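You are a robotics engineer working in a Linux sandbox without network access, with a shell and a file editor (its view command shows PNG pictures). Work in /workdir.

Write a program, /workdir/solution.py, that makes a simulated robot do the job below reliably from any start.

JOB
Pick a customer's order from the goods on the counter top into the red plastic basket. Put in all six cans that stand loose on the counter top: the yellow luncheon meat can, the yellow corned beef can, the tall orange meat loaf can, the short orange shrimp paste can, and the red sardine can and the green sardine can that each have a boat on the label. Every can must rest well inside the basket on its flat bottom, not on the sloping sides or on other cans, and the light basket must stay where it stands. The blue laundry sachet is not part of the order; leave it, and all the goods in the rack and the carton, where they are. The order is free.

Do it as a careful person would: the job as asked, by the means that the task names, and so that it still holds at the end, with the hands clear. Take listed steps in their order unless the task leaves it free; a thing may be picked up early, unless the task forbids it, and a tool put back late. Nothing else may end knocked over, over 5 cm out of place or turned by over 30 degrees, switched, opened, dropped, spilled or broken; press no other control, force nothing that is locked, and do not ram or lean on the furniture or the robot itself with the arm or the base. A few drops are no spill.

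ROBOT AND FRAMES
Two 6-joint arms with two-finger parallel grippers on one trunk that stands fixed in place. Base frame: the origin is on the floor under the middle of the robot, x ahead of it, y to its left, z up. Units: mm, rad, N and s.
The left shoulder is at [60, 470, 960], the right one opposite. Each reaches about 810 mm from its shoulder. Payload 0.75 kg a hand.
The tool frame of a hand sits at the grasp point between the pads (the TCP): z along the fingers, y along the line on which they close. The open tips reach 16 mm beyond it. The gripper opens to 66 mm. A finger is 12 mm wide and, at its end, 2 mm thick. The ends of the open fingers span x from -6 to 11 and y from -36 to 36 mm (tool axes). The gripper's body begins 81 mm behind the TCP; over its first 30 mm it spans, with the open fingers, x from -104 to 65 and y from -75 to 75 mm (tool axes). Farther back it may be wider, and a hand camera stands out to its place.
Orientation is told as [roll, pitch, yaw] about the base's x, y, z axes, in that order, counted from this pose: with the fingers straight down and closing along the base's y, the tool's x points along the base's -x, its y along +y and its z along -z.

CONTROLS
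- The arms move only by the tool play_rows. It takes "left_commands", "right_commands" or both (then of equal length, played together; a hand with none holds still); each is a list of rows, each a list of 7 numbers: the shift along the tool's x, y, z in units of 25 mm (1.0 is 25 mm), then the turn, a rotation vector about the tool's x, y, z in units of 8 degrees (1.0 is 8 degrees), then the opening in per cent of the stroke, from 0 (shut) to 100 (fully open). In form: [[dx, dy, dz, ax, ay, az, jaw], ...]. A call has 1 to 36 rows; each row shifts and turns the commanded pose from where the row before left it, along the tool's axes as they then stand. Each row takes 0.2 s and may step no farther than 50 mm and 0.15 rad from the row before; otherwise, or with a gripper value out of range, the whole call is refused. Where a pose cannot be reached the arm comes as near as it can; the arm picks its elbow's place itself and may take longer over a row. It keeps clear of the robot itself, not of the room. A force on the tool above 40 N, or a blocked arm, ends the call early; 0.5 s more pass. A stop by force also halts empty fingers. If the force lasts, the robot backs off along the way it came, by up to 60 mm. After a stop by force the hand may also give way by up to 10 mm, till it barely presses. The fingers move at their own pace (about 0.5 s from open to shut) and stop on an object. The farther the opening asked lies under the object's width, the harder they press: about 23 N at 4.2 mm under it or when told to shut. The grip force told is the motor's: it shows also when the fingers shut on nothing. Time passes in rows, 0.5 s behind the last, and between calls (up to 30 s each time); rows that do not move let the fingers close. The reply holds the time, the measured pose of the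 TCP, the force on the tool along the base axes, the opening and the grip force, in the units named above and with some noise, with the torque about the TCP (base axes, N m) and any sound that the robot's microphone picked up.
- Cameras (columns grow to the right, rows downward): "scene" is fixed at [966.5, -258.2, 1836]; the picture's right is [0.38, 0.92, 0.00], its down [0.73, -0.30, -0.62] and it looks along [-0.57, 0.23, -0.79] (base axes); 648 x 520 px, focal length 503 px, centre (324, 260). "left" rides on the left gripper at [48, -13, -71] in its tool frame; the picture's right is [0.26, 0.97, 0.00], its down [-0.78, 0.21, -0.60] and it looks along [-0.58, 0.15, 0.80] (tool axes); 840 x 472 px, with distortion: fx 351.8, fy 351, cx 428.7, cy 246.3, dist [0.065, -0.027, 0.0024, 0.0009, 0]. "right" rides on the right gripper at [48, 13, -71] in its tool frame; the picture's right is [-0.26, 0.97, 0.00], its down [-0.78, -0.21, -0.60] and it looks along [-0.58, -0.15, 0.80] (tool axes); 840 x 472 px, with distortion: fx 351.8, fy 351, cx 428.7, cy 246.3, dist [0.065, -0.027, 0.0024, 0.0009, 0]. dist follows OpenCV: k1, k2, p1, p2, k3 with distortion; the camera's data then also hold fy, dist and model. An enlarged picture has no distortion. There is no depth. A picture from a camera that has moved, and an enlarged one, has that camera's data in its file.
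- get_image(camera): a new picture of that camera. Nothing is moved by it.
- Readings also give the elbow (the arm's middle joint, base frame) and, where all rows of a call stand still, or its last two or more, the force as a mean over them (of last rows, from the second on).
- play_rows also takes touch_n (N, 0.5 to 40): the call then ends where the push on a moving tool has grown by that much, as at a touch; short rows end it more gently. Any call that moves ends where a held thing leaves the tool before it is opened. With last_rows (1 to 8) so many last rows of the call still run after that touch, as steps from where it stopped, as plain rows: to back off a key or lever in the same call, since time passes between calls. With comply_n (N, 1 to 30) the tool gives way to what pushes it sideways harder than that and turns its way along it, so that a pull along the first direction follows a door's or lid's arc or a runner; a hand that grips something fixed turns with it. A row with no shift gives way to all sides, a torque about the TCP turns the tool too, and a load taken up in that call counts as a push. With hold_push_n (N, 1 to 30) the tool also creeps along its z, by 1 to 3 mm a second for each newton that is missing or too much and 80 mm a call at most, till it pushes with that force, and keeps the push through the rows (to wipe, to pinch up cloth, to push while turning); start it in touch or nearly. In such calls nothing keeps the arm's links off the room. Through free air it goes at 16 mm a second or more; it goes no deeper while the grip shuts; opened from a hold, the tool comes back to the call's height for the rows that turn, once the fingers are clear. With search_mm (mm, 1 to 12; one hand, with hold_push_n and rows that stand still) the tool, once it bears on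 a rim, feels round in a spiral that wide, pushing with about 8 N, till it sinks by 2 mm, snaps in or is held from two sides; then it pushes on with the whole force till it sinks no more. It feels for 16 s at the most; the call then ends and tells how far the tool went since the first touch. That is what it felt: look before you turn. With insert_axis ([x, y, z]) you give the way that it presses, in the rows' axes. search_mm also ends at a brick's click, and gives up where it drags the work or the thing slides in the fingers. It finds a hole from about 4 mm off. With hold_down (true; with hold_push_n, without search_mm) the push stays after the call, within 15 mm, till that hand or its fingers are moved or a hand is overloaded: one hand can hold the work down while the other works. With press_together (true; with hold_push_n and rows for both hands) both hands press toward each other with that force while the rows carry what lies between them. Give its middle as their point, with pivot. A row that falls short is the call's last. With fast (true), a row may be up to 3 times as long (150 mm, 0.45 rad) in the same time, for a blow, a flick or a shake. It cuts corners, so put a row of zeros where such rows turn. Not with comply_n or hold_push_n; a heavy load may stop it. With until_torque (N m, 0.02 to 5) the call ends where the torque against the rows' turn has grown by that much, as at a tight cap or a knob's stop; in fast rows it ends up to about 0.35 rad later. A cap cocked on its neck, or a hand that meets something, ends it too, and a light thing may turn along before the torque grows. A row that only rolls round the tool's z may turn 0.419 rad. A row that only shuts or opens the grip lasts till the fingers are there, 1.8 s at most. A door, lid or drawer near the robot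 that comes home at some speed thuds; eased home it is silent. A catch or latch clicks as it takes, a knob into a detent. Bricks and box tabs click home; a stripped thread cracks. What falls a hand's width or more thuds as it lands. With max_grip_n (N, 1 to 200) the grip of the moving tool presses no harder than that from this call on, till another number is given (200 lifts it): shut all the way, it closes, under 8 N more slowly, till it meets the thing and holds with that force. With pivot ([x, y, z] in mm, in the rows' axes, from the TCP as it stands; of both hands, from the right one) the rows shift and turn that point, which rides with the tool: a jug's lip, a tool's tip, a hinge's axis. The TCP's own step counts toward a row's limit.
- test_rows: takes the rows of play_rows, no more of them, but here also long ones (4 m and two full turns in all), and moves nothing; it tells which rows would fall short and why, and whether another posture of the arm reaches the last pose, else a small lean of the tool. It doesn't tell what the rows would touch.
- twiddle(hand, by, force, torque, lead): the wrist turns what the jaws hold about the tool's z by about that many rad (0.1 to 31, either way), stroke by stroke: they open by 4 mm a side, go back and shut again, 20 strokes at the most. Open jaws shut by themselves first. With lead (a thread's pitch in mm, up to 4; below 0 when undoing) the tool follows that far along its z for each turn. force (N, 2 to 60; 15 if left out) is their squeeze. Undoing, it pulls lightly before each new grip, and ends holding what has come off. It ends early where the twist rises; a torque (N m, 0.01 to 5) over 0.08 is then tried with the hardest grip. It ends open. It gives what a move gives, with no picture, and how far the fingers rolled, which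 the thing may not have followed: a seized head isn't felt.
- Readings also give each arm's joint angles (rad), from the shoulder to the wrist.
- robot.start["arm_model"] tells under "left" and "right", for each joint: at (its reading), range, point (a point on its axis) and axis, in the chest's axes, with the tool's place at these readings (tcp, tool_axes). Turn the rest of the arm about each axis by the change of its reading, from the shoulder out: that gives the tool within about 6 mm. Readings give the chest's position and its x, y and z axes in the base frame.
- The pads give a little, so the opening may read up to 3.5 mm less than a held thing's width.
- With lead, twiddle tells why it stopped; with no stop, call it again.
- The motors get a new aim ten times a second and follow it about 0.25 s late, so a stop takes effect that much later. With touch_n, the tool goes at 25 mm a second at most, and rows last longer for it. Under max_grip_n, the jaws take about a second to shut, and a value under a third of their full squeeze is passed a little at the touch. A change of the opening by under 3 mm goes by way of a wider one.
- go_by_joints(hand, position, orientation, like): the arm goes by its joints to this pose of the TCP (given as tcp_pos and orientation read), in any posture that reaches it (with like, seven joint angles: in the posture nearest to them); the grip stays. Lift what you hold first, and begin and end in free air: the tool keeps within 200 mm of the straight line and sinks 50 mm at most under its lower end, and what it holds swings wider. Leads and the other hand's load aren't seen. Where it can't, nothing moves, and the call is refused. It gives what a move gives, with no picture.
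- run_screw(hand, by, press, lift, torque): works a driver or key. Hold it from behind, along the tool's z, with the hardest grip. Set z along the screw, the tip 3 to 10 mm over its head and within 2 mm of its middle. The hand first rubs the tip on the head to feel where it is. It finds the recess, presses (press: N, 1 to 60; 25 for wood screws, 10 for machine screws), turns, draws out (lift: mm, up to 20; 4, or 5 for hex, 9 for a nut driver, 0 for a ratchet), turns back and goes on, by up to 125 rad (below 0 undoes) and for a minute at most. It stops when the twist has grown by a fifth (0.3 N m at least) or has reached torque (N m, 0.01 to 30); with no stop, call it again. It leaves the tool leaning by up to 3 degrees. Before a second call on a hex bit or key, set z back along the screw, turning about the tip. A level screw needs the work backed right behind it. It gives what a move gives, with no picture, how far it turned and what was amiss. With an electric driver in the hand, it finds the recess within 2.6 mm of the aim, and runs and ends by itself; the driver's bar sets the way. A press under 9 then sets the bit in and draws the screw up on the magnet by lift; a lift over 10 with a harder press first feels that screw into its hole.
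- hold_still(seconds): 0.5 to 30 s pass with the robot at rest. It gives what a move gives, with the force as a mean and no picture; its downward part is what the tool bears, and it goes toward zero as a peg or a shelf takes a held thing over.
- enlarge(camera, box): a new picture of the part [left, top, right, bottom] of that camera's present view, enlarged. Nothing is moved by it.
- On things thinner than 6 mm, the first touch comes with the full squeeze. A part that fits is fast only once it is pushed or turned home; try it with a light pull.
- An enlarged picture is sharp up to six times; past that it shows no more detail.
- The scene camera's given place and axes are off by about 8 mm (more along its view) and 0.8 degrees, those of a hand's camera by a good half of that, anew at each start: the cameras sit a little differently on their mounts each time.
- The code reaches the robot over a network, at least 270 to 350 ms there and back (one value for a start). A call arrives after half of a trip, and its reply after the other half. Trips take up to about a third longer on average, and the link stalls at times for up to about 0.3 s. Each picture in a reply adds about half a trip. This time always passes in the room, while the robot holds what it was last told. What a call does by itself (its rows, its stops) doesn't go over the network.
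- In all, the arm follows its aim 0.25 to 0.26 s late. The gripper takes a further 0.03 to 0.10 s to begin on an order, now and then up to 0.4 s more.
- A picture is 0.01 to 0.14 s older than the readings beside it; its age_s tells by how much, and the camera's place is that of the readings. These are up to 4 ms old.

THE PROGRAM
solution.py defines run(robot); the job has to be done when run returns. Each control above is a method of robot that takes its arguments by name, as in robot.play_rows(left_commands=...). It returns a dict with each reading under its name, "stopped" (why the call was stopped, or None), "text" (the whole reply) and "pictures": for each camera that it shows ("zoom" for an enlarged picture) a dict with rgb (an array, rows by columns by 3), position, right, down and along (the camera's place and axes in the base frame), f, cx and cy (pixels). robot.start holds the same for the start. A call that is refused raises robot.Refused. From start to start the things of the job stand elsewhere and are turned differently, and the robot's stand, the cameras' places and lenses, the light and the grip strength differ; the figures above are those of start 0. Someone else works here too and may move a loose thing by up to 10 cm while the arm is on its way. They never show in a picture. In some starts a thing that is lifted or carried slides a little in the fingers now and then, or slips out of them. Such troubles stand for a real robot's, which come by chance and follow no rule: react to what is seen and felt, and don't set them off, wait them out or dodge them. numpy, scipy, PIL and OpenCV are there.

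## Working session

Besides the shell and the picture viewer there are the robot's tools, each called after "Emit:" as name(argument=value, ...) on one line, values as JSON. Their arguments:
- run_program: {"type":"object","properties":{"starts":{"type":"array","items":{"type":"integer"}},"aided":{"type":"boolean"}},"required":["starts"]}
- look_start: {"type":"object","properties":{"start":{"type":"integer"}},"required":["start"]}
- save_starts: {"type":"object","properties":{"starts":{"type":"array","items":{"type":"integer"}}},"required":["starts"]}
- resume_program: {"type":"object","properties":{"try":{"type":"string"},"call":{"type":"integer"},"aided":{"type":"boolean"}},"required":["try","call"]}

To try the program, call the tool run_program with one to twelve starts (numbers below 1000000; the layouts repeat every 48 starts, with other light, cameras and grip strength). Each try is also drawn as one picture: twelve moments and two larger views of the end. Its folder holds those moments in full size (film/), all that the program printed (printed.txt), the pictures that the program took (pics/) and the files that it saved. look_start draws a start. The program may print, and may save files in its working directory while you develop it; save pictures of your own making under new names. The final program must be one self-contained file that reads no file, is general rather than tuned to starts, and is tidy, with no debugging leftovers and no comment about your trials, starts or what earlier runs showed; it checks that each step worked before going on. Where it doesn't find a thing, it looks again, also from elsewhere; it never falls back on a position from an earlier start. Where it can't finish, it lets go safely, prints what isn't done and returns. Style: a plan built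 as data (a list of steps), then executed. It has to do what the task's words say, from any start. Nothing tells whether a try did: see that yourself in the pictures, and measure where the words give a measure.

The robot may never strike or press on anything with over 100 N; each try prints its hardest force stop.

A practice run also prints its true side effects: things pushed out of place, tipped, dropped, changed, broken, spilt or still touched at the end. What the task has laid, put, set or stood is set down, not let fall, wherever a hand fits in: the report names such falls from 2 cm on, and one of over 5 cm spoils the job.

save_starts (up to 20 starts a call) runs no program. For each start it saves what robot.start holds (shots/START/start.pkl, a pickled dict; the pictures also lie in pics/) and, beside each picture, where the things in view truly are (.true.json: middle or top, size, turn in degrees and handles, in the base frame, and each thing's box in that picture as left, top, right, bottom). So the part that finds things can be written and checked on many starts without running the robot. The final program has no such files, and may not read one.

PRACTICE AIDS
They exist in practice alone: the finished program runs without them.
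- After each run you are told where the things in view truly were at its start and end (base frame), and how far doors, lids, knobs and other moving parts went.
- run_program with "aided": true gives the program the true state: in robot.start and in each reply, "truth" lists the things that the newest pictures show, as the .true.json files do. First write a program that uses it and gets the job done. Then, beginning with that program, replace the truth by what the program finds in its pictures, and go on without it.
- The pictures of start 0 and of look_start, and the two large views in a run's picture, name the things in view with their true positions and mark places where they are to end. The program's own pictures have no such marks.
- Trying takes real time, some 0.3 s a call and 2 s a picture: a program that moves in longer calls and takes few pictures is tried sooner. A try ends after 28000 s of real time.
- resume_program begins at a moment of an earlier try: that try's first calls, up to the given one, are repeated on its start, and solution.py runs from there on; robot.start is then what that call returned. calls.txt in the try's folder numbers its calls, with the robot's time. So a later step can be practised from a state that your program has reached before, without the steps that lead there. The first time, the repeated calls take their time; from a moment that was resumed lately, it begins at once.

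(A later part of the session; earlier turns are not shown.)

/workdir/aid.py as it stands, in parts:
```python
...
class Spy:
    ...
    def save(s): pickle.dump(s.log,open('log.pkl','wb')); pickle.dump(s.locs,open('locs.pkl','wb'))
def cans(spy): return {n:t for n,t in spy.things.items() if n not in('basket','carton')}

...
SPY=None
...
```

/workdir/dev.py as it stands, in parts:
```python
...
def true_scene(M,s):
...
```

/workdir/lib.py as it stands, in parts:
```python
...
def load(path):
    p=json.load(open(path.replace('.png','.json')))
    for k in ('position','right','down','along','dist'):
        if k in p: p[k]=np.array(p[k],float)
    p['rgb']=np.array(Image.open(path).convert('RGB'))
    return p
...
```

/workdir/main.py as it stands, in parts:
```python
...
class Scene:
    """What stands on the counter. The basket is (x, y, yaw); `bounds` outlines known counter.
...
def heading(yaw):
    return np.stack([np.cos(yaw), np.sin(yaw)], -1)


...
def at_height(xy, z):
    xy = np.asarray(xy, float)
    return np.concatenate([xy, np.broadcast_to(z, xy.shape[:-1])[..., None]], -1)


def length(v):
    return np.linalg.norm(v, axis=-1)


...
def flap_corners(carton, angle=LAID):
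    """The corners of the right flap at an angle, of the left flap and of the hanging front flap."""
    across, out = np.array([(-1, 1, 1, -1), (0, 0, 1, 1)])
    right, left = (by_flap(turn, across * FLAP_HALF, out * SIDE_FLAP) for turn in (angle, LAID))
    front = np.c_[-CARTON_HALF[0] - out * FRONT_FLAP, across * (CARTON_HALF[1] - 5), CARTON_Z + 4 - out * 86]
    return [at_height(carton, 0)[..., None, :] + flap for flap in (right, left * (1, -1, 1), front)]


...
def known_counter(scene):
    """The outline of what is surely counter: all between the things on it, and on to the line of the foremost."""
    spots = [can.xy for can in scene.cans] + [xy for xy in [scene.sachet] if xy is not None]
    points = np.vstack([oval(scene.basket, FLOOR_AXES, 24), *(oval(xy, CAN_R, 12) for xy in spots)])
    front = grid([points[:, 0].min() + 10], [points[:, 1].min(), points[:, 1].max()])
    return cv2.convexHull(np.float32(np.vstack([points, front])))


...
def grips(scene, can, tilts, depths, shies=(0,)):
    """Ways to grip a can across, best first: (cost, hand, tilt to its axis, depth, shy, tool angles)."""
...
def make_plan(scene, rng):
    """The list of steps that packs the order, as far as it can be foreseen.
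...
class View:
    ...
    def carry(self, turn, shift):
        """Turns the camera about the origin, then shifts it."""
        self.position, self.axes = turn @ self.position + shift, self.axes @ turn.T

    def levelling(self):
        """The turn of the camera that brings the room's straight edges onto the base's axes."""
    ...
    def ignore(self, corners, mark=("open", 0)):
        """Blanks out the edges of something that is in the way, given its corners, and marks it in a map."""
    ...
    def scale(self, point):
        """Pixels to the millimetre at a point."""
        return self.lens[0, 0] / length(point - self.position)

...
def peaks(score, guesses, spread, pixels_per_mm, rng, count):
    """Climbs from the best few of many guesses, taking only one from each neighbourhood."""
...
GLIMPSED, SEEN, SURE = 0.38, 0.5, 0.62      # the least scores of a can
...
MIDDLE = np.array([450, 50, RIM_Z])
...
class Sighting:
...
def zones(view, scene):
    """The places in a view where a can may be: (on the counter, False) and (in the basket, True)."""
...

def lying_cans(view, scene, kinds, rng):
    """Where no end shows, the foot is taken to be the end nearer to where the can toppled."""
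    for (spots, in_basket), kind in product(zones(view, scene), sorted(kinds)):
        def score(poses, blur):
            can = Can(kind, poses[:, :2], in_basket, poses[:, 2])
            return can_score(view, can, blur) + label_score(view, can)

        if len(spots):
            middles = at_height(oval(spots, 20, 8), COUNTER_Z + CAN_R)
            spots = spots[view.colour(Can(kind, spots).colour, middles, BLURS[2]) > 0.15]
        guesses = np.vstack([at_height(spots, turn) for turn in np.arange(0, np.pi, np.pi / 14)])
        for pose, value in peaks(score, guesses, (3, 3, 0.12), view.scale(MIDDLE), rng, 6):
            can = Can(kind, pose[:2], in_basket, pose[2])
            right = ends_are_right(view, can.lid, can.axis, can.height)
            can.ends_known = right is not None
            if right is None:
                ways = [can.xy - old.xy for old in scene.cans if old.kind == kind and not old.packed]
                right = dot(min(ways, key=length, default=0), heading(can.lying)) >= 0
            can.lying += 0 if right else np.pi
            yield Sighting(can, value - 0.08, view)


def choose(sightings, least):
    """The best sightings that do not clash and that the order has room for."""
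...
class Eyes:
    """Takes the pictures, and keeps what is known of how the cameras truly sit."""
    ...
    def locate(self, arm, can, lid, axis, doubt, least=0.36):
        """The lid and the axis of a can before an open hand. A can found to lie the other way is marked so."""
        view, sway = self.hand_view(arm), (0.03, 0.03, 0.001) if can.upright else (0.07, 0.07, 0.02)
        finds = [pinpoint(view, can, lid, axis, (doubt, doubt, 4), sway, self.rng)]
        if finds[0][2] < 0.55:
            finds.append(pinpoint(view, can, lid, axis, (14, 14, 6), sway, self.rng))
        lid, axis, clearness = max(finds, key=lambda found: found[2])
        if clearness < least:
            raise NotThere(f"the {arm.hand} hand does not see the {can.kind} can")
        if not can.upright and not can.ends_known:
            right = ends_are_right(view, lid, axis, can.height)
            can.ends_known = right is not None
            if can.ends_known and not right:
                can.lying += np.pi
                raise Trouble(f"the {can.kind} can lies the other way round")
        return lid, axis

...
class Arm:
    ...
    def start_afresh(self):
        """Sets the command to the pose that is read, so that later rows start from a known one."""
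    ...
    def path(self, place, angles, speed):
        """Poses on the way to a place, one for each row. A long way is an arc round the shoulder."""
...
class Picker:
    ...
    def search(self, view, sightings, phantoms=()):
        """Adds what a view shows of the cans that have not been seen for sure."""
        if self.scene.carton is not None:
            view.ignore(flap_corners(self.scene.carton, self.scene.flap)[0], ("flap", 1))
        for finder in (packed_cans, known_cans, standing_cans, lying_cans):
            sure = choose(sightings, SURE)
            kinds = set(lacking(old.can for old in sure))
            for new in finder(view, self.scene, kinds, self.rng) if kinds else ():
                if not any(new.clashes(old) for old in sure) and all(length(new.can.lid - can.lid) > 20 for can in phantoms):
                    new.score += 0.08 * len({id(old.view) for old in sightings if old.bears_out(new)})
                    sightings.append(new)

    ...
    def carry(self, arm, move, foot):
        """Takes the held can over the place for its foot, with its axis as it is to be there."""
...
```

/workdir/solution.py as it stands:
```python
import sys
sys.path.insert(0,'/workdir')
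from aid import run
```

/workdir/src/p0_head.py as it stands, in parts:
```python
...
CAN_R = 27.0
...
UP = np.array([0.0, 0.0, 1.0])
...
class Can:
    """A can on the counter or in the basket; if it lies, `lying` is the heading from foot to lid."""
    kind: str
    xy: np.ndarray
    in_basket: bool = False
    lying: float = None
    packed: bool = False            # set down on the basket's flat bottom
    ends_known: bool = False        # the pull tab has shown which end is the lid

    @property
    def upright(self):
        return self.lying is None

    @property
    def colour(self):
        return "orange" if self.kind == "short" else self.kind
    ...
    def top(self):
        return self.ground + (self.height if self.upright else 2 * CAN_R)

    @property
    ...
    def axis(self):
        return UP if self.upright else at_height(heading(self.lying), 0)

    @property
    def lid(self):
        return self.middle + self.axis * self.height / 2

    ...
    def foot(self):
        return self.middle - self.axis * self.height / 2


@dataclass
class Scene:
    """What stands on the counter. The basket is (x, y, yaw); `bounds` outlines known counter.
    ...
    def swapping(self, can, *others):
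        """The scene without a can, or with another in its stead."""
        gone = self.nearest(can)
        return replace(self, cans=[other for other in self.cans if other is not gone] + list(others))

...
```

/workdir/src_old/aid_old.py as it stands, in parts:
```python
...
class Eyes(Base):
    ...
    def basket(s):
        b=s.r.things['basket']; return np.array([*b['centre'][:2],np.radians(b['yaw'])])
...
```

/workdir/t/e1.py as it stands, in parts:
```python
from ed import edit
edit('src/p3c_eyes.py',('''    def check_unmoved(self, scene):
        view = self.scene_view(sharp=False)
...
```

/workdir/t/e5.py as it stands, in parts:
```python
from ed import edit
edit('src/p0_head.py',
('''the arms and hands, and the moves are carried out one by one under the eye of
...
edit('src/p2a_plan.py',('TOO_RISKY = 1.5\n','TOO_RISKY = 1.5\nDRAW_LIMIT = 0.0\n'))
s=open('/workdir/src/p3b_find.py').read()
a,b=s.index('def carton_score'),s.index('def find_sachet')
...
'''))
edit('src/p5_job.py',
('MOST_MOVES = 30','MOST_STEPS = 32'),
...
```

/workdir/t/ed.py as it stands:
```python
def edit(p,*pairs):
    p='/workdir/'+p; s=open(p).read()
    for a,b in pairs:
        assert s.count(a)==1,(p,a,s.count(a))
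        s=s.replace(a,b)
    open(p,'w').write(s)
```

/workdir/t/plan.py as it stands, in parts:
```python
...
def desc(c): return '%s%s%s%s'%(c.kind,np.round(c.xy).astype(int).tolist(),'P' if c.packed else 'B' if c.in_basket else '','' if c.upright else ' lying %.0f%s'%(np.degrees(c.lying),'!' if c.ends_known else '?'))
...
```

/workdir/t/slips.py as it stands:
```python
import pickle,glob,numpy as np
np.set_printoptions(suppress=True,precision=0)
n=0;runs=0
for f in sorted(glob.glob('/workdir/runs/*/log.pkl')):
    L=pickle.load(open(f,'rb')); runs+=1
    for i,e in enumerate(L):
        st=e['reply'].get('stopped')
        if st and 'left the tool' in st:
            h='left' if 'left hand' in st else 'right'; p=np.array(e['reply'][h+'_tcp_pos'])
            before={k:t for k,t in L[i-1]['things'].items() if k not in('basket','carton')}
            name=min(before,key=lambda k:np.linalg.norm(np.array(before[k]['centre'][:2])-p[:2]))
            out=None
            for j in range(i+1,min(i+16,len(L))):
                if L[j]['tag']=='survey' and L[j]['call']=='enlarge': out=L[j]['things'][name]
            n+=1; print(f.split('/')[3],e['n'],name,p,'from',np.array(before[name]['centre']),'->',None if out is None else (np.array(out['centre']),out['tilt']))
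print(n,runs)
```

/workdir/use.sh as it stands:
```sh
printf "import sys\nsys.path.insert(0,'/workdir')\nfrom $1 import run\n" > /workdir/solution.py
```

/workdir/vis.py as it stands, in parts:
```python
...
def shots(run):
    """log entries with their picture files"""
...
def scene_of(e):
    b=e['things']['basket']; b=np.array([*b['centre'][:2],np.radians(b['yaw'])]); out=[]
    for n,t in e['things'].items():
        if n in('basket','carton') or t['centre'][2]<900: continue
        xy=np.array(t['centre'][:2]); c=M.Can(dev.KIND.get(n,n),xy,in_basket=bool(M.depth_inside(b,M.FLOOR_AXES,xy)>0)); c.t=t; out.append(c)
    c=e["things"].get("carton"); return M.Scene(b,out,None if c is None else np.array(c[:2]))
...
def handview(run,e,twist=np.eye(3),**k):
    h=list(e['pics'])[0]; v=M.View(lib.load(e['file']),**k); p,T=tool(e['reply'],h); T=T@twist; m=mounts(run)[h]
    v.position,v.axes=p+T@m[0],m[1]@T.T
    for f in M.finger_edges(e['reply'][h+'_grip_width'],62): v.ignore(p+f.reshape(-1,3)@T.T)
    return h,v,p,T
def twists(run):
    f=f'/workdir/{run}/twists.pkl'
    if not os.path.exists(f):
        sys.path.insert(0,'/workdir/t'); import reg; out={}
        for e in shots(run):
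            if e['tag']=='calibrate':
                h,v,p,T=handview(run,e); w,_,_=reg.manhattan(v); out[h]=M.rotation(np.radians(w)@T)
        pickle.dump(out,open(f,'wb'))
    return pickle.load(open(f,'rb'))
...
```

```bash
cd /workdir; sed -i "s/L=pickle.load(open(f,'rb')); runs+=1/L=pickle.load(open(f,'rb'))\n    if not L or not isinstance(L[0],dict) or 'things' not in L[0]: continue\n    runs+=1/" t/slips.py; python t/slips.py; grep -B8 -A3 'shut 269' runs/035_start111/notes.txt | cut -c1-240
```

```text
012_start10 23 shrimp paste can [ 484. -144. 1080.] from [ 484. -142.  947.] -> None
012_start14 76 meat loaf can [ 388. -219. 1119.] from [ 386. -219.  964.] -> None
015_start0 173 corned beef can [ 446.  422. 1100.] from [444. 421. 964.] -> (array([445., 422., 964.]), 0)
015_start1 166 luncheon meat can [ 361.  475. 1108.] from [360. 472. 964.] -> (array([ 62., 104., 184.]), 0)
015_start12 171 luncheon meat can [ 314.  328. 1109.] from [313. 328. 964.] -> (array([338., 406., 947.]), 90)
018_start1 36 shrimp paste can [ 535. -103. 1085.] from [ 535. -103.  947.] -> (array([541., -80., 947.]), 0)
018_start12 106 meat loaf can [ 324. -330. 1110.] from [ 323. -330.  964.] -> (array([ 352., -373.,  947.]), 90)
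018_start12 161 green [ 402. -237. 1116.] from [ 399. -233.  964.] -> (array([ 460., -240.,  947.]), 90)
018_start7 218 red [ 341.  -31. 1100.] from [334. -27. 964.] -> (array([336., -21., 964.]), 0)
020_start54 36 shrimp paste can [ 588.  -59. 1088.] from [588. -56. 947.] -> (array([685., -70., 947.]), 90)
022_start19 155 shrimp paste can [ 590.  -66. 1061.] from [ 589. -253. 1061.] -> (array([609., -58., 947.]), 90)
022_start21 36 shrimp paste can [ 578. -249. 1081.] from [ 572. -249.  947.] -> (array([ 577., -247.,  947.]), 0)
023_start24 137 green [ 326. -309. 1110.] from [ 324. -307.  964.] -> (array([428., -60., 967.]), 0)
023_start24 207 meat loaf can [ 434. -310. 1112.] from [ 434. -309.  964.] -> (array([ 417., -249.,  947.]), 90)
023_start25 126 meat loaf can [ 440. -265. 1110.] from [ 438. -265.  964.] -> (array([ 392., -195.,  947.]), 90)
023_start26 190 meat loaf can [ 397.  -63. 1107.] from [395. -78. 964.] -> (array([395., -77., 964.]), 0)
023_start31 36 shrimp paste can [ 642. -143. 1089.] from [ 646. -143.  947.] -> (array([610., -94., 947.]), 90)
023_start31 226 meat loaf can [ 496. -206. 1114.] from [ 497. -207.  964.] -> (array([ 517., -240.,  947.]), 90)
024_start28 206 corned beef can [ 367.  460. 1112.] from [374. 461. 964.] -> (array([369., 439., 964.]), 0)
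024_start35 101 green [ 326. -111. 1114.] from [ 328. -116.  964.] -> (array([268., -89., 947.]), 90)
025_start28 82 shrimp paste can [ 658. -100. 1079.] from [654. -93. 948.] -> (array([691., -48., 947.]), 90)
025_start28 271 luncheon meat can [ 372.  366. 1114.] from [369. 376. 964.] -> (array([413., 307., 947.]), 90)
025_start28 334 luncheon meat can [ 431. -111. 1125.] from [ 448. -107.  964.] -> (array([ 474., -147.,  947.]), 90)
025_start28 395 green [ 391. -242. 1107.] from [ 388. -240.  964.] -> (array([ 387., -237.,  964.]), 0)
025_start32 375 luncheon meat can [ 416.  192. 1103.] from [414. 191. 964.] -> (array([417., 189., 964.]), 0)
026_start49 158 luncheon meat can [ 361.  479. 1112.] from [360. 475. 964.] -> (array([360., 474., 964.]), 0)
026_start74 38 shrimp paste can [ 598. -149. 1072.] from [ 598. -152.  947.] -> (array([ 590., -134.,  947.]), 0)
027_start56 129 green [ 436. -257. 1102.] from [ 435. -261.  964.] -> (array([ 438., -258.,  964.]), 0)
028_start123465 38 shrimp paste can [ 543. -222. 1080.] from [ 543. -225.  947.] -> (array([ 545., -238.,  947.]), 0)
028_start123465 89 shrimp paste can [ 396. -140. 1084.] from [ 402. -136.  947.] -> (array([ 418., -159.,  947.]), 0)
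028_start31028 72 luncheon meat can [ 523.  165. 1118.] from [523. 165. 964.] -> (array([522., 168., 964.]), 0)
029_start4822 120 shrimp paste can [ 405.  -97. 1086.] from [400. -96. 947.] -> (array([ 420., -129.,  947.]), 0)
029_start9623 241 corned beef can [ 362.  138. 1134.] from [363. 144. 964.] -> (array([390., 202., 947.]), 90)
029_start9623 352 meat loaf can [ 338. -453. 1111.] from [ 338. -455.  964.] -> (array([  64., -525.,   27.]), 90)
029_start9623 420 red [ 518.  197. 1112.] from [516. 192. 964.] -> (array([527., 211., 964.]), 0)
034_start7 105 luncheon meat can [ 276.  250. 1118.] from [278. 252. 964.] -> (array([166., 121., 859.]), 90)
035_start111 42 shrimp paste can [ 467. -238. 1082.] from [ 466. -234.  947.] -> (array([ 461., -167.,  947.]), 0)
035_start111 187 luncheon meat can [ 297.  188. 1105.] from [297. 188. 964.] -> (array([295., 188., 964.]), 0)
035_start93 223 red [ 663.  256. 1106.] from [661. 249. 964.] -> (array([677., 279., 971.]), 36)
39 98
   flap seen 122.6 alone [136.4, 9.2, 122.6] true flap 123.7 deg, pivot [659.0, 275.0, 1022.0] (call 249)
SURVEY 255 t594 cpu253 red[649, 199] e3; green[469, -36]P e6; yellow[408, -63]P e6; orange[500, 17]P e6; yellow[378, 10]P e5; short[441, 39]P e5 | scores [1.01, 0.96, 0.94, 0.92, 0.78, 0.65]
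MOVE 255 t594 left red[650, 201] [20. 53.  0.] -> red[320, -200] [-50.  53.   0.] depth 14.0 0.0  
   loc 257 d11 clear 0.64 moved [ 6.3 -3.2 -2.4] lid-tcp [112.2   1.5 -98.8] err [ 0.2 -2.1 -1.1] ('seen-true', array([ 8.1,  0. , -2.6]))
   loc 262 d7 clear 0.75 moved [-4.4  2.2  3.7] lid-tcp [  9.8   4.7 -25.8] err [ 0.  -0.3 -2.2] ('seen-true', array([3.7, 3.7, 1.1]))
   loc 264 d4 clear 0.74 moved [-0.2 -0.4 -0.5] lid-tcp [ 12.5  -0.8 -29.4] err [ 0.1  0.1 -2.3] ('seen-true', array([3.5, 3.2, 0.6]))
   loc 266 d4 clear 0.70 moved [8.  1.9 2.2] lid-tcp [ 9.3 -0.6 17.6] err [-1.  -0.7 -3.7] ('seen-true', array([11.6,  5.5,  2.8]))
   loc 268 d4 clear 0.82 moved [-3.1 -0.1 -1. ] lid-tcp [-3.6  1.5 12.4] err [-0.4 -1.2 -3.1] ('seen-true', array([8.4, 5.3, 1.8]))
   shut 269 w 49.7 F [-17.2  12.6   0.2]
   open 269 place [658.7 204.9 998. ] err [ 0.5 -0.7 -2.3] F [-17.2  12.6   0.2]
!! 270 Trouble: the fingers missed the red can.
  look_at 279 [420.7 -18.7] left
```

```bash
cd /workdir; cat t/plan.py; python - <<'E'
import pickle
L=pickle.load(open('/workdir/runs/035_start93/log.pkl','rb'))
for n in (230,238,242,286):
    for e in L[n-3:n+1]:
        if e['pics']: print(e['n'],e['call'],e['tag'],list(e['pics']),e['things']['red'])
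E
ls runs/035_start93/pics | sed -n '200,330p' | tr '\n' ' '; ls t; ls runs/033_start47 runs/013_start10 runs/019_start15
```

```text
import sys,time; sys.path.insert(0,'/workdir')
import main as M, dev, numpy as np, cv2
np.set_printoptions(suppress=True,precision=1,linewidth=200)
def desc(c): return '%s%s%s%s'%(c.kind,np.round(c.xy).astype(int).tolist(),'P' if c.packed else 'B' if c.in_basket else '','' if c.upright else ' lying %.0f%s'%(np.degrees(c.lying),'!' if c.ends_known else '?'))
def scene(s):
    sc=dev.true_scene(M,s)
    sc.bounds=M.known_counter(sc)
    return sc
if __name__=='__main__':
  for s in map(int,sys.argv[1:]):
    sc=scene(s); t=time.time(); P=M.make_plan(sc,np.random.default_rng(0))
    print('start',s,len(sc.cans),'cans','%.1fs'%(time.time()-t),'basket',sc.basket,'carton',sc.carton)
    for m in P: print('   ',m.hand,desc(m.can),np.degrees(m.pick),'->',desc(m.goal),np.degrees(m.place),m.depth,'slant'*m.slanting,'drawn'*m.drawn)
228 get_image survey ['scene'] {'name': 'boat-label sardine can', 'centre': [677.0, 279.0, 971.0], 'size': [54.0, 54.0, 88.0], 'yaw': -49.0, 'tilt': 36, 'foot_top_z': [914.0, 1028.0]}
229 enlarge survey ['zoom'] {'name': 'boat-label sardine can', 'centre': [677.0, 279.0, 971.0], 'size': [54.0, 54.0, 88.0], 'yaw': -49.0, 'tilt': 36, 'foot_top_z': [914.0, 1028.0]}
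230 enlarge survey ['zoom'] {'name': 'boat-label sardine can', 'centre': [677.0, 279.0, 971.0], 'size': [54.0, 54.0, 88.0], 'yaw': -49.0, 'tilt': 36, 'foot_top_z': [914.0, 1028.0]}
231 enlarge survey ['zoom'] {'name': 'boat-label sardine can', 'centre': [677.0, 279.0, 971.0], 'size': [54.0, 54.0, 88.0], 'yaw': -49.0, 'tilt': 36, 'foot_top_z': [914.0, 1028.0]}
238 get_image look ['right'] {'name': 'boat-label sardine can', 'centre': [677.0, 279.0, 971.0], 'size': [54.0, 54.0, 88.0], 'yaw': -49.0, 'tilt': 36, 'foot_top_z': [914.0, 1028.0]}
242 get_image look ['left'] {'name': 'boat-label sardine can', 'centre': [677.0, 279.0, 971.0], 'size': [54.0, 54.0, 88.0], 'yaw': -49.0, 'tilt': 36, 'foot_top_z': [914.0, 1028.0]}
286 get_image look ['right'] {'name': 'boat-label sardine can', 'centre': [677.0, 279.0, 971.0], 'size': [54.0, 54.0, 88.0], 'yaw': -49.0, 'tilt': 36, 'foot_top_z': [914.0, 1028.0]}
259_zoom.png 260_zoom.json 260_zoom.png 261_zoom.json 261_zoom.png 263_left.json 263_left.png 267_right.json 267_right.png 272_left.json 272_left.png 276_left.json 276_left.png 280_left.json 280_left.png 285_left.json 285_left.png 289_right.json 289_right.png 294_left.json 294_left.png 298_right.json 298_right.png 303_left.json 303_left.png 307_left.json 307_left.png 311_right.json 311_right.png 316_left.json 316_left.png 320_right.json 320_right.png 341_scene.json 341_scene.png 342_zoom.json 342_zoom.png 343_zoom.json 343_zoom.png 344_zoom.json 344_zoom.png 345_zoom.json 345_zoom.png 347_left.json 347_left.png 351_right.json 351_right.png 356_left.json 356_left.png all48.py
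bask.py
bmove.py
camerr.py
cart.py
col.py
conf.py
conf2.py
crop.py
cv.py
cv2_.py
d45.py
d46.py
deep.py
deep2.py
depth.py
e1.py
e2.py
e3.py
e4.py
e5.py
e6.py
ed.py
endgap.py
fing.py
gaps.py
hov2.py
hover.py
hv.py
hv2.py
hv3.py
joints.py
jumps.py
ld2.py
lev.py
lev2.py
lev3.py
lev4.py
lev5.py
lie.py
load.py
loc.py
locv.py
mem.py
moved.py
pack.py
phantom.py
pk.py
pk2.py
place.py
place2.py
plan.py
prof.py
reg.py
replay.py
show.py
slips.py
surv.py
surv2.py
tab.py
tab2.py
top2.py
topple.py
runs/013_start10:
calls.txt
film
film.png
notes.txt
pics
printed.txt
solution.py

runs/019_start15:
pics

runs/033_start47:
calls.txt
film
film.png
notes.txt
pics
printed.txt
solution.py
```

```bash
cd /workdir; ls runs/035_start93/pics/*.png | sed -n '100,125p' | xargs -n1 basename | tr '\n' ' '; python - <<'E'
from PIL import Image
import numpy as np
P='/workdir/runs/035_start93/pics/'
a=[Image.open(P+f) for f in ('272_left.png','307_left.png','259_zoom.png','258_zoom.png')]
W=Image.new('RGB',(1680,1000))
W.paste(a[0],(0,0));W.paste(a[1],(840,0));W.paste(a[2],(0,475));W.paste(a[3],(840,475)); W.save('/workdir/v/a.png')
E
```

```text
259_zoom.png 260_zoom.png 261_zoom.png 263_left.png 267_right.png 272_left.png 276_left.png 280_left.png 285_left.png 289_right.png 294_left.png 298_right.png 303_left.png 307_left.png 311_right.png 316_left.png 320_right.png 341_scene.png 342_zoom.png 343_zoom.png 344_zoom.png 345_zoom.png 347_left.png 351_right.png 356_left.png 
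```

View /workdir/v/a.png

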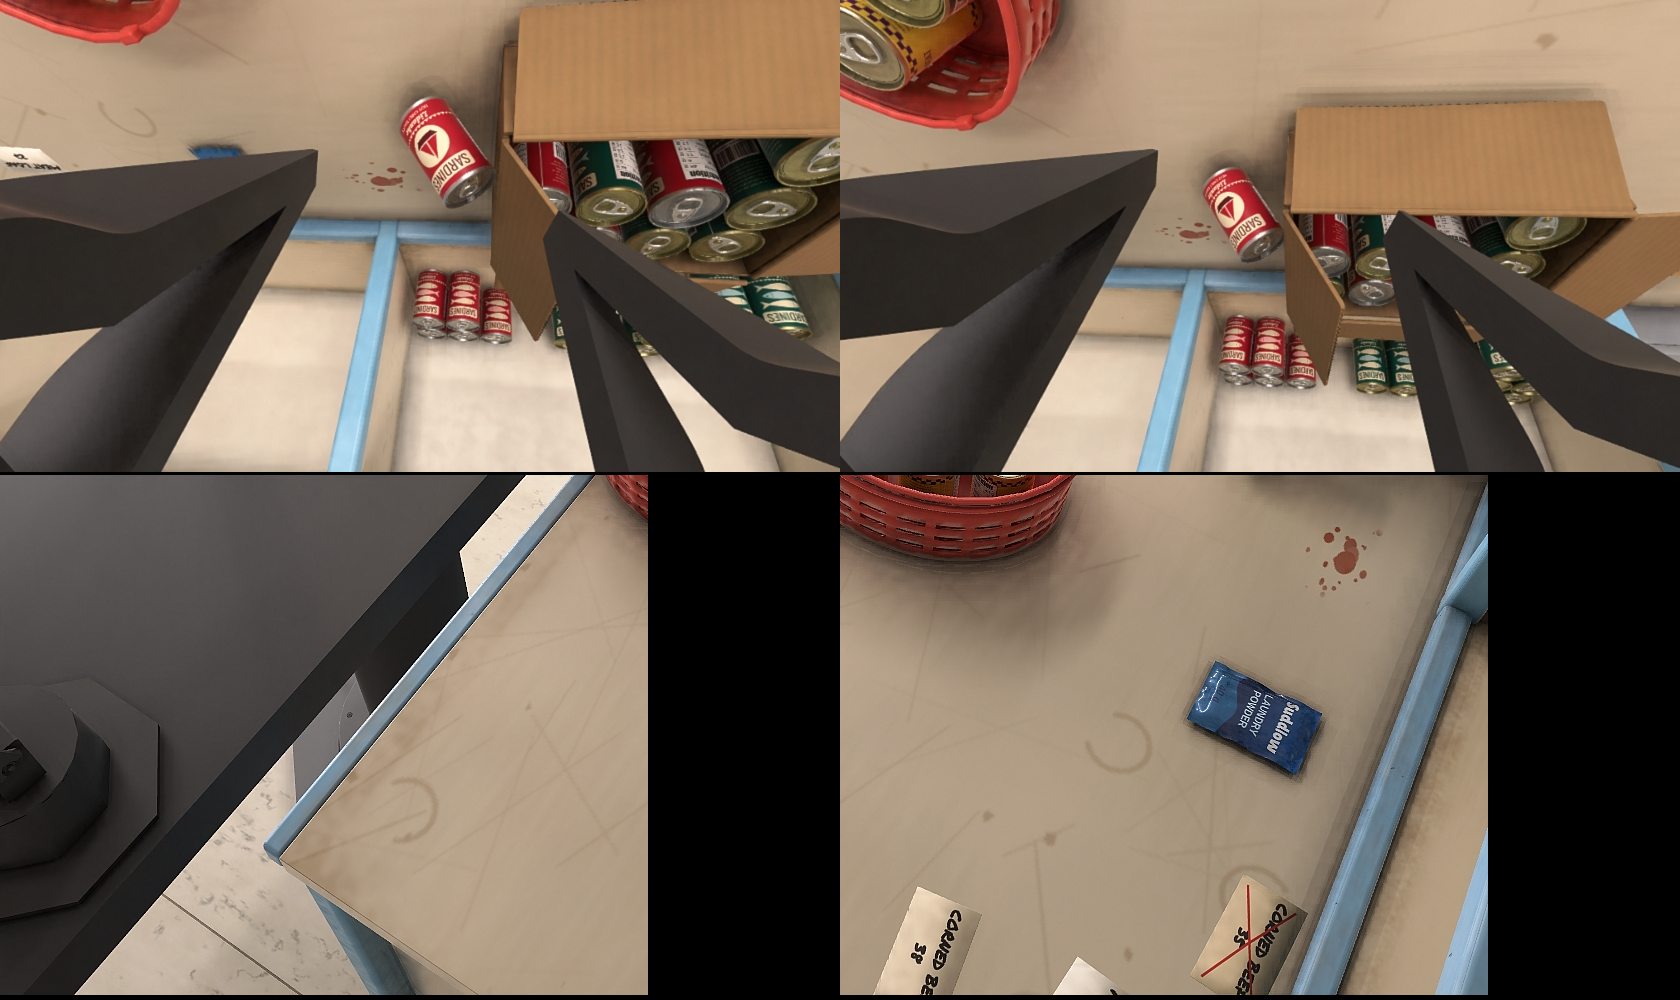

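```bash
cd /workdir; cp -r src src_035; cd t; python - <<'E'
from ed import edit
edit('src/p0_head.py',
('''    """A can on the counter or in the basket; if it lies, `lying` is the heading from foot to lid."""
''','''    """A can on the counter or in the basket.

    If it has toppled, `lying` is the heading from foot to lid; it rises that way by `slope` if it leans on something.
    """
'''),
('''    lying: float = None
''','''    lying: float = None
    slope: float = 0.0
'''),
('''        return self.ground + (self.height if self.upright else 2 * CAN_R)
''','''        return self.ground + self.height * abs(self.axis[..., 2]) + 2 * CAN_R * length(self.axis[..., :2])
'''),
('''        return UP if self.upright else at_height(heading(self.lying), 0)
''','''        return UP if self.upright else at_height(heading(self.lying) * np.cos(self.slope)[..., None], np.sin(self.slope))
'''),
('''        return self.middle - self.axis * self.height / 2
''','''        return self.middle - self.axis * self.height / 2

    def swap_ends(self):
        self.lying, self.slope = self.lying + np.pi, -self.slope
'''))
edit('src/p3b_find.py',
('''def lying_cans(view, scene, kinds, rng):
    """Where no end shows, the foot is taken to be the end nearer to where the can toppled."""
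    for (spots, in_basket), kind in product(zones(view, scene), sorted(kinds)):
        def score(poses, blur):
            can = Can(kind, poses[:, :2], in_basket, poses[:, 2])
''','''def lying_cans(view, scene, kinds, rng, slopes=(0.0,)):
    """Where no end shows, the foot is taken to be the end nearer to where the can toppled."""
    for (spots, in_basket), kind, slope in product(zones(view, scene), sorted(kinds), slopes):
        def score(poses, blur):
            can = Can(kind, poses[:, :2], in_basket, poses[:, 2], slope and poses[:, 3])
'''),
('''        guesses = np.vstack([at_height(spots, turn) for turn in np.arange(0, np.pi, np.pi / 14)])
        for pose, value in peaks(score, guesses, (3, 3, 0.12), view.scale(MIDDLE), rng, 6):
            can = Can(kind, pose[:2], in_basket, pose[2])
''','''        turns = np.arange(0, 2 * np.pi if slope else np.pi, np.pi / 14)
        guesses = np.vstack([at_height(at_height(spots, turn), slope) for turn in turns])
        for pose, value in peaks(score, guesses, (3, 3, 0.12, 0.08), view.scale(MIDDLE), rng, 6):
            can = Can(kind, pose[:2], in_basket, pose[2], slope and pose[3])
'''),
('''            can.lying += 0 if right else np.pi
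            yield Sighting(can, value - 0.08, view)
''','''            if not right:
                can.swap_ends()
            yield Sighting(can, value - (0.2 if slope else 0.08), view)


def leaning_cans(view, scene, kinds, rng):
    return lying_cans(view, scene, kinds, rng, slopes=(0.35, 0.7, 1.05))
'''))
edit('src/p3c_eyes.py',
("                can.lying += np.pi\n","                can.swap_ends()\n"),
("else (0.07, 0.07, 0.02)","else (0.07, 0.07, 0.02 + abs(can.slope) / 20)"))
edit('src/p5_job.py',
('''        for finder in (packed_cans, known_cans, standing_cans, lying_cans):
            sure = choose(sightings, SURE)
''','''        for finder in (packed_cans, known_cans, standing_cans, lying_cans, leaning_cans):
            sure = choose(sightings, SEEN if finder is leaning_cans else SURE)
'''))
E
cd ..; sh build.sh; grep -n "Can(" main.py | cut -c1-170; cat > t/lean.py <<'E'
import sys,time; sys.path.insert(0,'/workdir'); sys.path.insert(0,'/workdir/t')
from vis import *
from plan import desc
import importlib.util
run='runs/035_start93'
E={e['n']:e for e in shots(run)}
sc=scene_of(E[242]); sc.flap=np.radians(118); sc.lifted=True; sc.cans=[c for c in sc.cans if c.kind!='red']
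for c in sc.cans: c.packed=True
sc.bounds=M.known_counter(dev.true_scene(M,45)); print(sc.carton,sc.basket)
for n in (242,246,250,254,274):
    h,v,p,T=handview(run,E[n]); turn=v.levelling(); w=p-200*T[:,2]; v.carry(turn,w-turn@w)
    v.ignore(M.flap_corners(sc.carton,sc.flap)[0],('flap',1))
    for f in (M.standing_cans,M.lying_cans,M.leaning_cans):
        t=time.time(); S=sorted(f(v,sc,{'red'},rng),key=lambda s:-s.score)
        print(n,f.__name__,'%.1fs'%(time.time()-t),[(desc(s.can),round(float(np.degrees(s.can.slope))),round(float(s.score),2)) for s in S[:4]])
    if n==242: can=S[0].can
sc.cans.append(can)
t=time.time(); P=M.make_plan(sc,rng); print(time.time()-t)
for m in P:
    if isinstance(m,M.Move): print('   ',m.hand,desc(m.can),np.degrees(m.pick),'->',desc(m.goal),np.degrees(m.place),m.depth,m.shy,'slant'*m.slanting,'drawn'*m.drawn)
    else: print('fold',m.flap)
print([ (round(float(g[0]),2),g[1],np.degrees(g[2]).round(),g[3],g[4],np.degrees(g[5])) for g in M.grips(sc.swapping(can),can,np.radians(np.r_[np.arange(17,120,9),-np.arange(17,120,9)]),(18,30,44),(0,8))[:8]])
E
python t/lean.py
```

```text
513:                     + [Can(kind, np.zeros(2)) for kind in lacking(scene.cans)])
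605:            goal = Can(can.kind, self.scene.basket[:2] + self.cells[slot] * SLOT_CELL, in_basket=True, packed=True)
701:        goal = Can(can.kind, xy, lying=None if upright else yaw)
714:                    goal = Can(can.kind, xy[i], lying=None if upright else yaw[i], ends_known=can.ends_known)
1213:            return can_score(view, Can(min(alike), xy, in_basket), blur)
1216:            for can in (Can(kind, xy, in_basket) for kind in sorted(alike)):
1224:            can = Can(kind, poses[:, :2], in_basket, poses[:, 2], slope and poses[:, 3])
1229:            spots = spots[view.colour(Can(kind, spots).colour, middles, BLURS[2]) > 0.15]
1233:            can = Can(kind, pose[:2], in_basket, pose[2], slope and pose[3])
[706. 450.] [413.   82.    0.1]
242 standing_cans 1.0s [('red[720, 301]', 0, 0.33), ('red[711, 249]', 0, 0.33), ('red[729, 247]', 0, 0.28), ('red[757, 293]', 0, 0.26)]
242 lying_cans 1.0s [('red[689, 259] lying 26!', 0, 0.35), ('red[701, 280] lying 91?', 0, 0.35), ('red[678, 282] lying 91?', 0, 0.33), ('red[730, 297] lying 153!', 0, 0.27)]
242 leaning_cans 4.8s [('red[695, 276] lying 81!', 58, 0.59), ('red[698, 276] lying 59?', 49, 0.49), ('red[710, 283] lying 101!', 62, 0.45), ('red[760, 295] lying 347!', -36, 0.35)]
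246 standing_cans 1.8s [('red[378, 37]B', 0, 0.59), ('red[468, 124]B', 0, 0.55), ('red[450, 34]B', 0, 0.52), ('red[392, 124]B', 0, 0.45)]
246 lying_cans 3.2s [('red[434, -31] lying 131!', 0, 0.39), ('red[695, 265] lying 25!', 0, 0.37), ('red[677, 257] lying 206!', 0, 0.36), ('red[562, 97] lying 334!', 0, 0.35)]
246 leaning_cans 16.2s [('red[690, 276] lying 71?', 55, 0.53), ('red[402, 119]B lying 128!', 62, 0.49), ('red[685, 272] lying 54?', 42, 0.42), ('red[666, 260] lying 189!', 39, 0.38)]
250 standing_cans 1.9s [('red[375, 40]B', 0, 0.66), ('red[387, 124]B', 0, 0.43), ('red[446, 38]B', 0, 0.43), ('red[465, 126]B', 0, 0.41)]
250 lying_cans 2.8s [('red[310, -14] lying 3?', 0, 0.4), ('red[690, 267] lying 27!', 0, 0.37), ('red[673, 259] lying 209!', 0, 0.37), ('red[432, -23] lying 322!', 0, 0.36)]
250 leaning_cans 13.5s [('red[399, 121]B lying 141!', 62, 0.47), ('red[385, 17]B lying 116!', 46, 0.42), ('red[688, 281] lying 140!', 61, 0.38), ('red[707, 291] lying 165?', 58, 0.37)]
254 standing_cans 1.7s [('red[759, 291]', 0, 0.35), ('red[673, 299]', 0, 0.31), ('red[699, 268]', 0, 0.28), ('red[706, 296]', 0, 0.27)]
254 lying_cans 2.2s [('red[709, 276] lying 88?', 0, 0.36), ('red[332, 43]B lying 3?', 0, 0.34), ('red[633, 286] lying 84?', 0, 0.34), ('red[679, 280] lying 81?', 0, 0.33)]
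254 leaning_cans 10.8s [('red[685, 281] lying 81!', 57, 0.43), ('red[491, 117]B lying 144?', 34, 0.39), ('red[684, 277] lying 48?', 48, 0.37), ('red[721, 282] lying 152!', 42, 0.36)]
274 standing_cans 1.3s [('red[573, 49]', 0, 0.41), ('red[709, 305]', 0, 0.33), ('red[505, 74]B', 0, 0.33), ('red[704, 252]', 0, 0.3)]
274 lying_cans 1.6s [('red[694, 288] lying 94?', 0, 0.36), ('red[672, 290] lying 86?', 0, 0.35), ('red[684, 268] lying 200!', 0, 0.33), ('red[656, 291] lying 89?', 0, 0.29)]
274 leaning_cans 6.6s [('red[701, 287] lying 96!', 59, 0.52), ('red[751, 300] lying 354!', -42, 0.45), ('red[602, -15] lying 311!', -40, 0.4), ('red[681, 282] lying 104!', 61, 0.39)]
3.554574966430664
    left red[695, 276] lying 81! [ 66.7  45.8 -29.6] -> red[645, 249] lying 81! [ 66.7  45.8 -29.6] 42.0 0.0 slant drawn
[(0.25, 'left', np.float64(80.0), np.float64(44.0), np.float64(0.0), array([ 70.5,  50.1, -32.4])), (0.29, 'left', np.float64(80.0), np.float64(30.0), np.float64(0.0), array([ 70.5,  50.1, -32.4])), (0.33, 'left', np.float64(89.0), np.float64(30.0), np.float64(0.0), array([ 79.5,  57.4, -39.7])), (0.33, 'left', np.float64(89.0), np.float64(30.0), np.float64(0.0), array([ 79.3,  57.5, -49.5])), (0.35, 'left', np.float64(80.0), np.float64(44.0), np.float64(8.0), array([ 70.5,  50.1, -32.4])), (0.38, 'left', np.float64(80.0), np.float64(44.0), np.float64(8.0), array([ 68.3,  51.2, -40.6])), (0.38, 'left', np.float64(80.0), np.float64(30.0), np.float64(8.0), array([ 70.5,  50.1, -32.4])), (0.4, 'left', np.float64(89.0), np.float64(30.0), np.float64(8.0), array([ 79.5,  57.4, -39.7]))]
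```

Emit:
save_starts(starts=[93])

```text
shots/93: start.pkl, pics/000_scene.true.json, pics/000_right.true.json, pics/000_left.true.json
```

```bash
cd /workdir; sed -i 's/(0.2 if slope else 0.08)/(0.16 if slope else 0.08)/' src/p3b_find.py; sh build.sh; grep FIX runs/035_start93/notes.txt; sed -n '222,232p' runs/035_start93/calls.txt | cut -c1-150; cat > res.py <<'E'
import sys,pickle,types,numpy as np
sys.path.insert(0,'/workdir')
import aid, main as M, json
def run(robot):
    C=pickle.load(open('/workdir/res.pkl','rb')); S=pickle.load(open('/workdir/shots/%d/start.pkl'%C['start'],'rb'))
    init=M.Eyes.__init__
    def eyes(e,r,rng): init(e,types.SimpleNamespace(start=S),rng); e.robot=r
    M.Eyes.__init__=eyes
    def fix(p):
        p.eyes.shift=C['shift']; p.eyes.drift=C['drift']
        for a,o in zip(p.arms.values(),C['twist']): a.offsets=np.radians(o); a.start_afresh()
        p.scene=C['scene']; aid.SPY.things.update(C['things'])
    M.Picker.find_fixtures=fix
    aid.run(robot)
E
```

```text
FIX 24 basket [415.5  77.9] 4 (array([412.,  81.]), 8.0) carton [708.3 445.5] [705. 450.] sachet [785.5 -13.2] shift [-7.1 -5.5  0.9] drift {'left': array([5., 3., 0.]), 'right': array([-5., -3.,  0.])} twist [array([ 0.4, -2.5,  1.4]), array([-1.9,  1.7, -0.1])]
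222 479.2 s play_rows
223 481.8 s play_rows
224 483.0 s go_by_joints
225 484.3 s play_rows
226 489.4 s play_rows
227 490.4 s go_by_joints
228 490.7 s get_image
229 491.2 s enlarge
230 491.8 s enlarge
231 492.4 s enlarge
232 492.9 s enlarge
```

```bash
cd /workdir; python - <<'E'
import sys,pickle,numpy as np
sys.path.insert(0,'/workdir')
import main as M, dev
A=np.array
L=pickle.load(open('runs/035_start93/log.pkl','rb'))
P=lambda k,x,y:M.Can(k,A([x,y],float),True,packed=True)
sc=M.Scene(A([415.5,77.9,np.radians(4)]),[P('orange',368,38),P('yellow',439,35),P('yellow',495,65),P('green',460,124),P('short',398,118),M.Can('red',A([672.,251.]))],A([708.3,445.5]),A([785.5,-13.2]),M.known_counter(dev.true_scene(M,45)),2.1,True)
pickle.dump(dict(start=93,shift=A([-7.1,-5.5,.9]),drift={'left':A([5.,3,0]),'right':A([-5.,-3,0])},twist=[A([.4,-2.5,1.4]),A([-1.9,1.7,-.1])],scene=sc,things=L[230]['things']),open('res.pkl','wb'))
E
sh use.sh res
```

```text
(no output)
```

Emit:
resume_program(try="035_start93", call=227, aided=true)

```text
start 93: the program ran to its end; ended at 746 s after 75 calls; force stops 0; side effects: none; picture: runs/037_start93/film.png
truly, at the start (base frame, mm): shrimp paste can middle [530.0, -145.0, 947.0], turned 101.0 degrees; plastic basket middle [412.0, 81.0, 963.0], turned 8.0 degrees; luncheon meat can middle [338.0, 326.0, 964.0], turned 130.0 degrees; boat-label sardine can middle [412.0, -246.0, 964.0], turned 138.0 degrees; boat-label sardine can middle [661.0, 249.0, 964.0], turned -63.0 degrees; corned beef can middle [428.0, 491.0, 964.0], turned -116.0 degrees; meat loaf can middle [528.0, -306.0, 964.0], turned 90.0 degrees; red basket handle middle [421.0, 17.0, 1010.0], turned to -0.0 degrees (shut 0.0, open 180.0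); price card middle [630.0, -300.0, 920.0], turned -82.0 degrees; sardine carton front flap middle [593.0, 450.0, 983.0], turned to 248.0 degrees (shut 0.0, open 252.0)
truly, at the end (base frame, mm): shrimp paste can middle [396.0, 120.0, 950.0], turned 165.0 degrees; plastic basket middle [413.0, 83.0, 963.0], turned 8.0 degrees; luncheon meat can middle [493.0, 67.0, 967.0], turned 100.0 degrees; boat-label sardine can middle [458.0, 127.0, 967.0], turned 169.0 degrees; boat-label sardine can middle [767.0, 178.0, 947.0], turned 121.0 degrees; corned beef can middle [437.0, 38.0, 967.0], turned -123.0 degrees; meat loaf can middle [367.0, 39.0, 967.0], turned 139.0 degrees; red basket handle middle [421.0, 19.0, 1010.0], turned to -0.0 degrees (shut 0.0, open 180.0)
truly, parts that move: red basket handle turns from 0 (shut) to 180 (open) degrees: -0 at the start, -0 to -0 on the way, -0 at the end; sardine carton front flap turns from 0 (shut) to 252 (open) degrees: 248 at the start, 248 to 248.1 on the way, 248.1 at the end; sardine carton right flap turns from 0 (shut) to 194 (open) degrees: 186 at the start, 62.6 to 186 on the way, 184.7 at the end; card drawer slides from 0 (shut) to 280 (open) mm: 0 at the start, 0 to 0 on the way, 0 at the end; sardine carton left flap turns from 0 (shut) to 194 (open) degrees: 186 at the start, 186 to 186 on the way, 186 at the end; sardine carton back flap turns from 0 (shut) to 196 (open) degrees: 192.1 at the start, 192.1 to 192.1 on the way, 192.1 at the end; cloth drawer slides from 0 (shut) to 280 (open) mm: 0 at the start, 0 to 0 on the way, 0 at the end
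Not done: the red can could not be stood in the basket.
```

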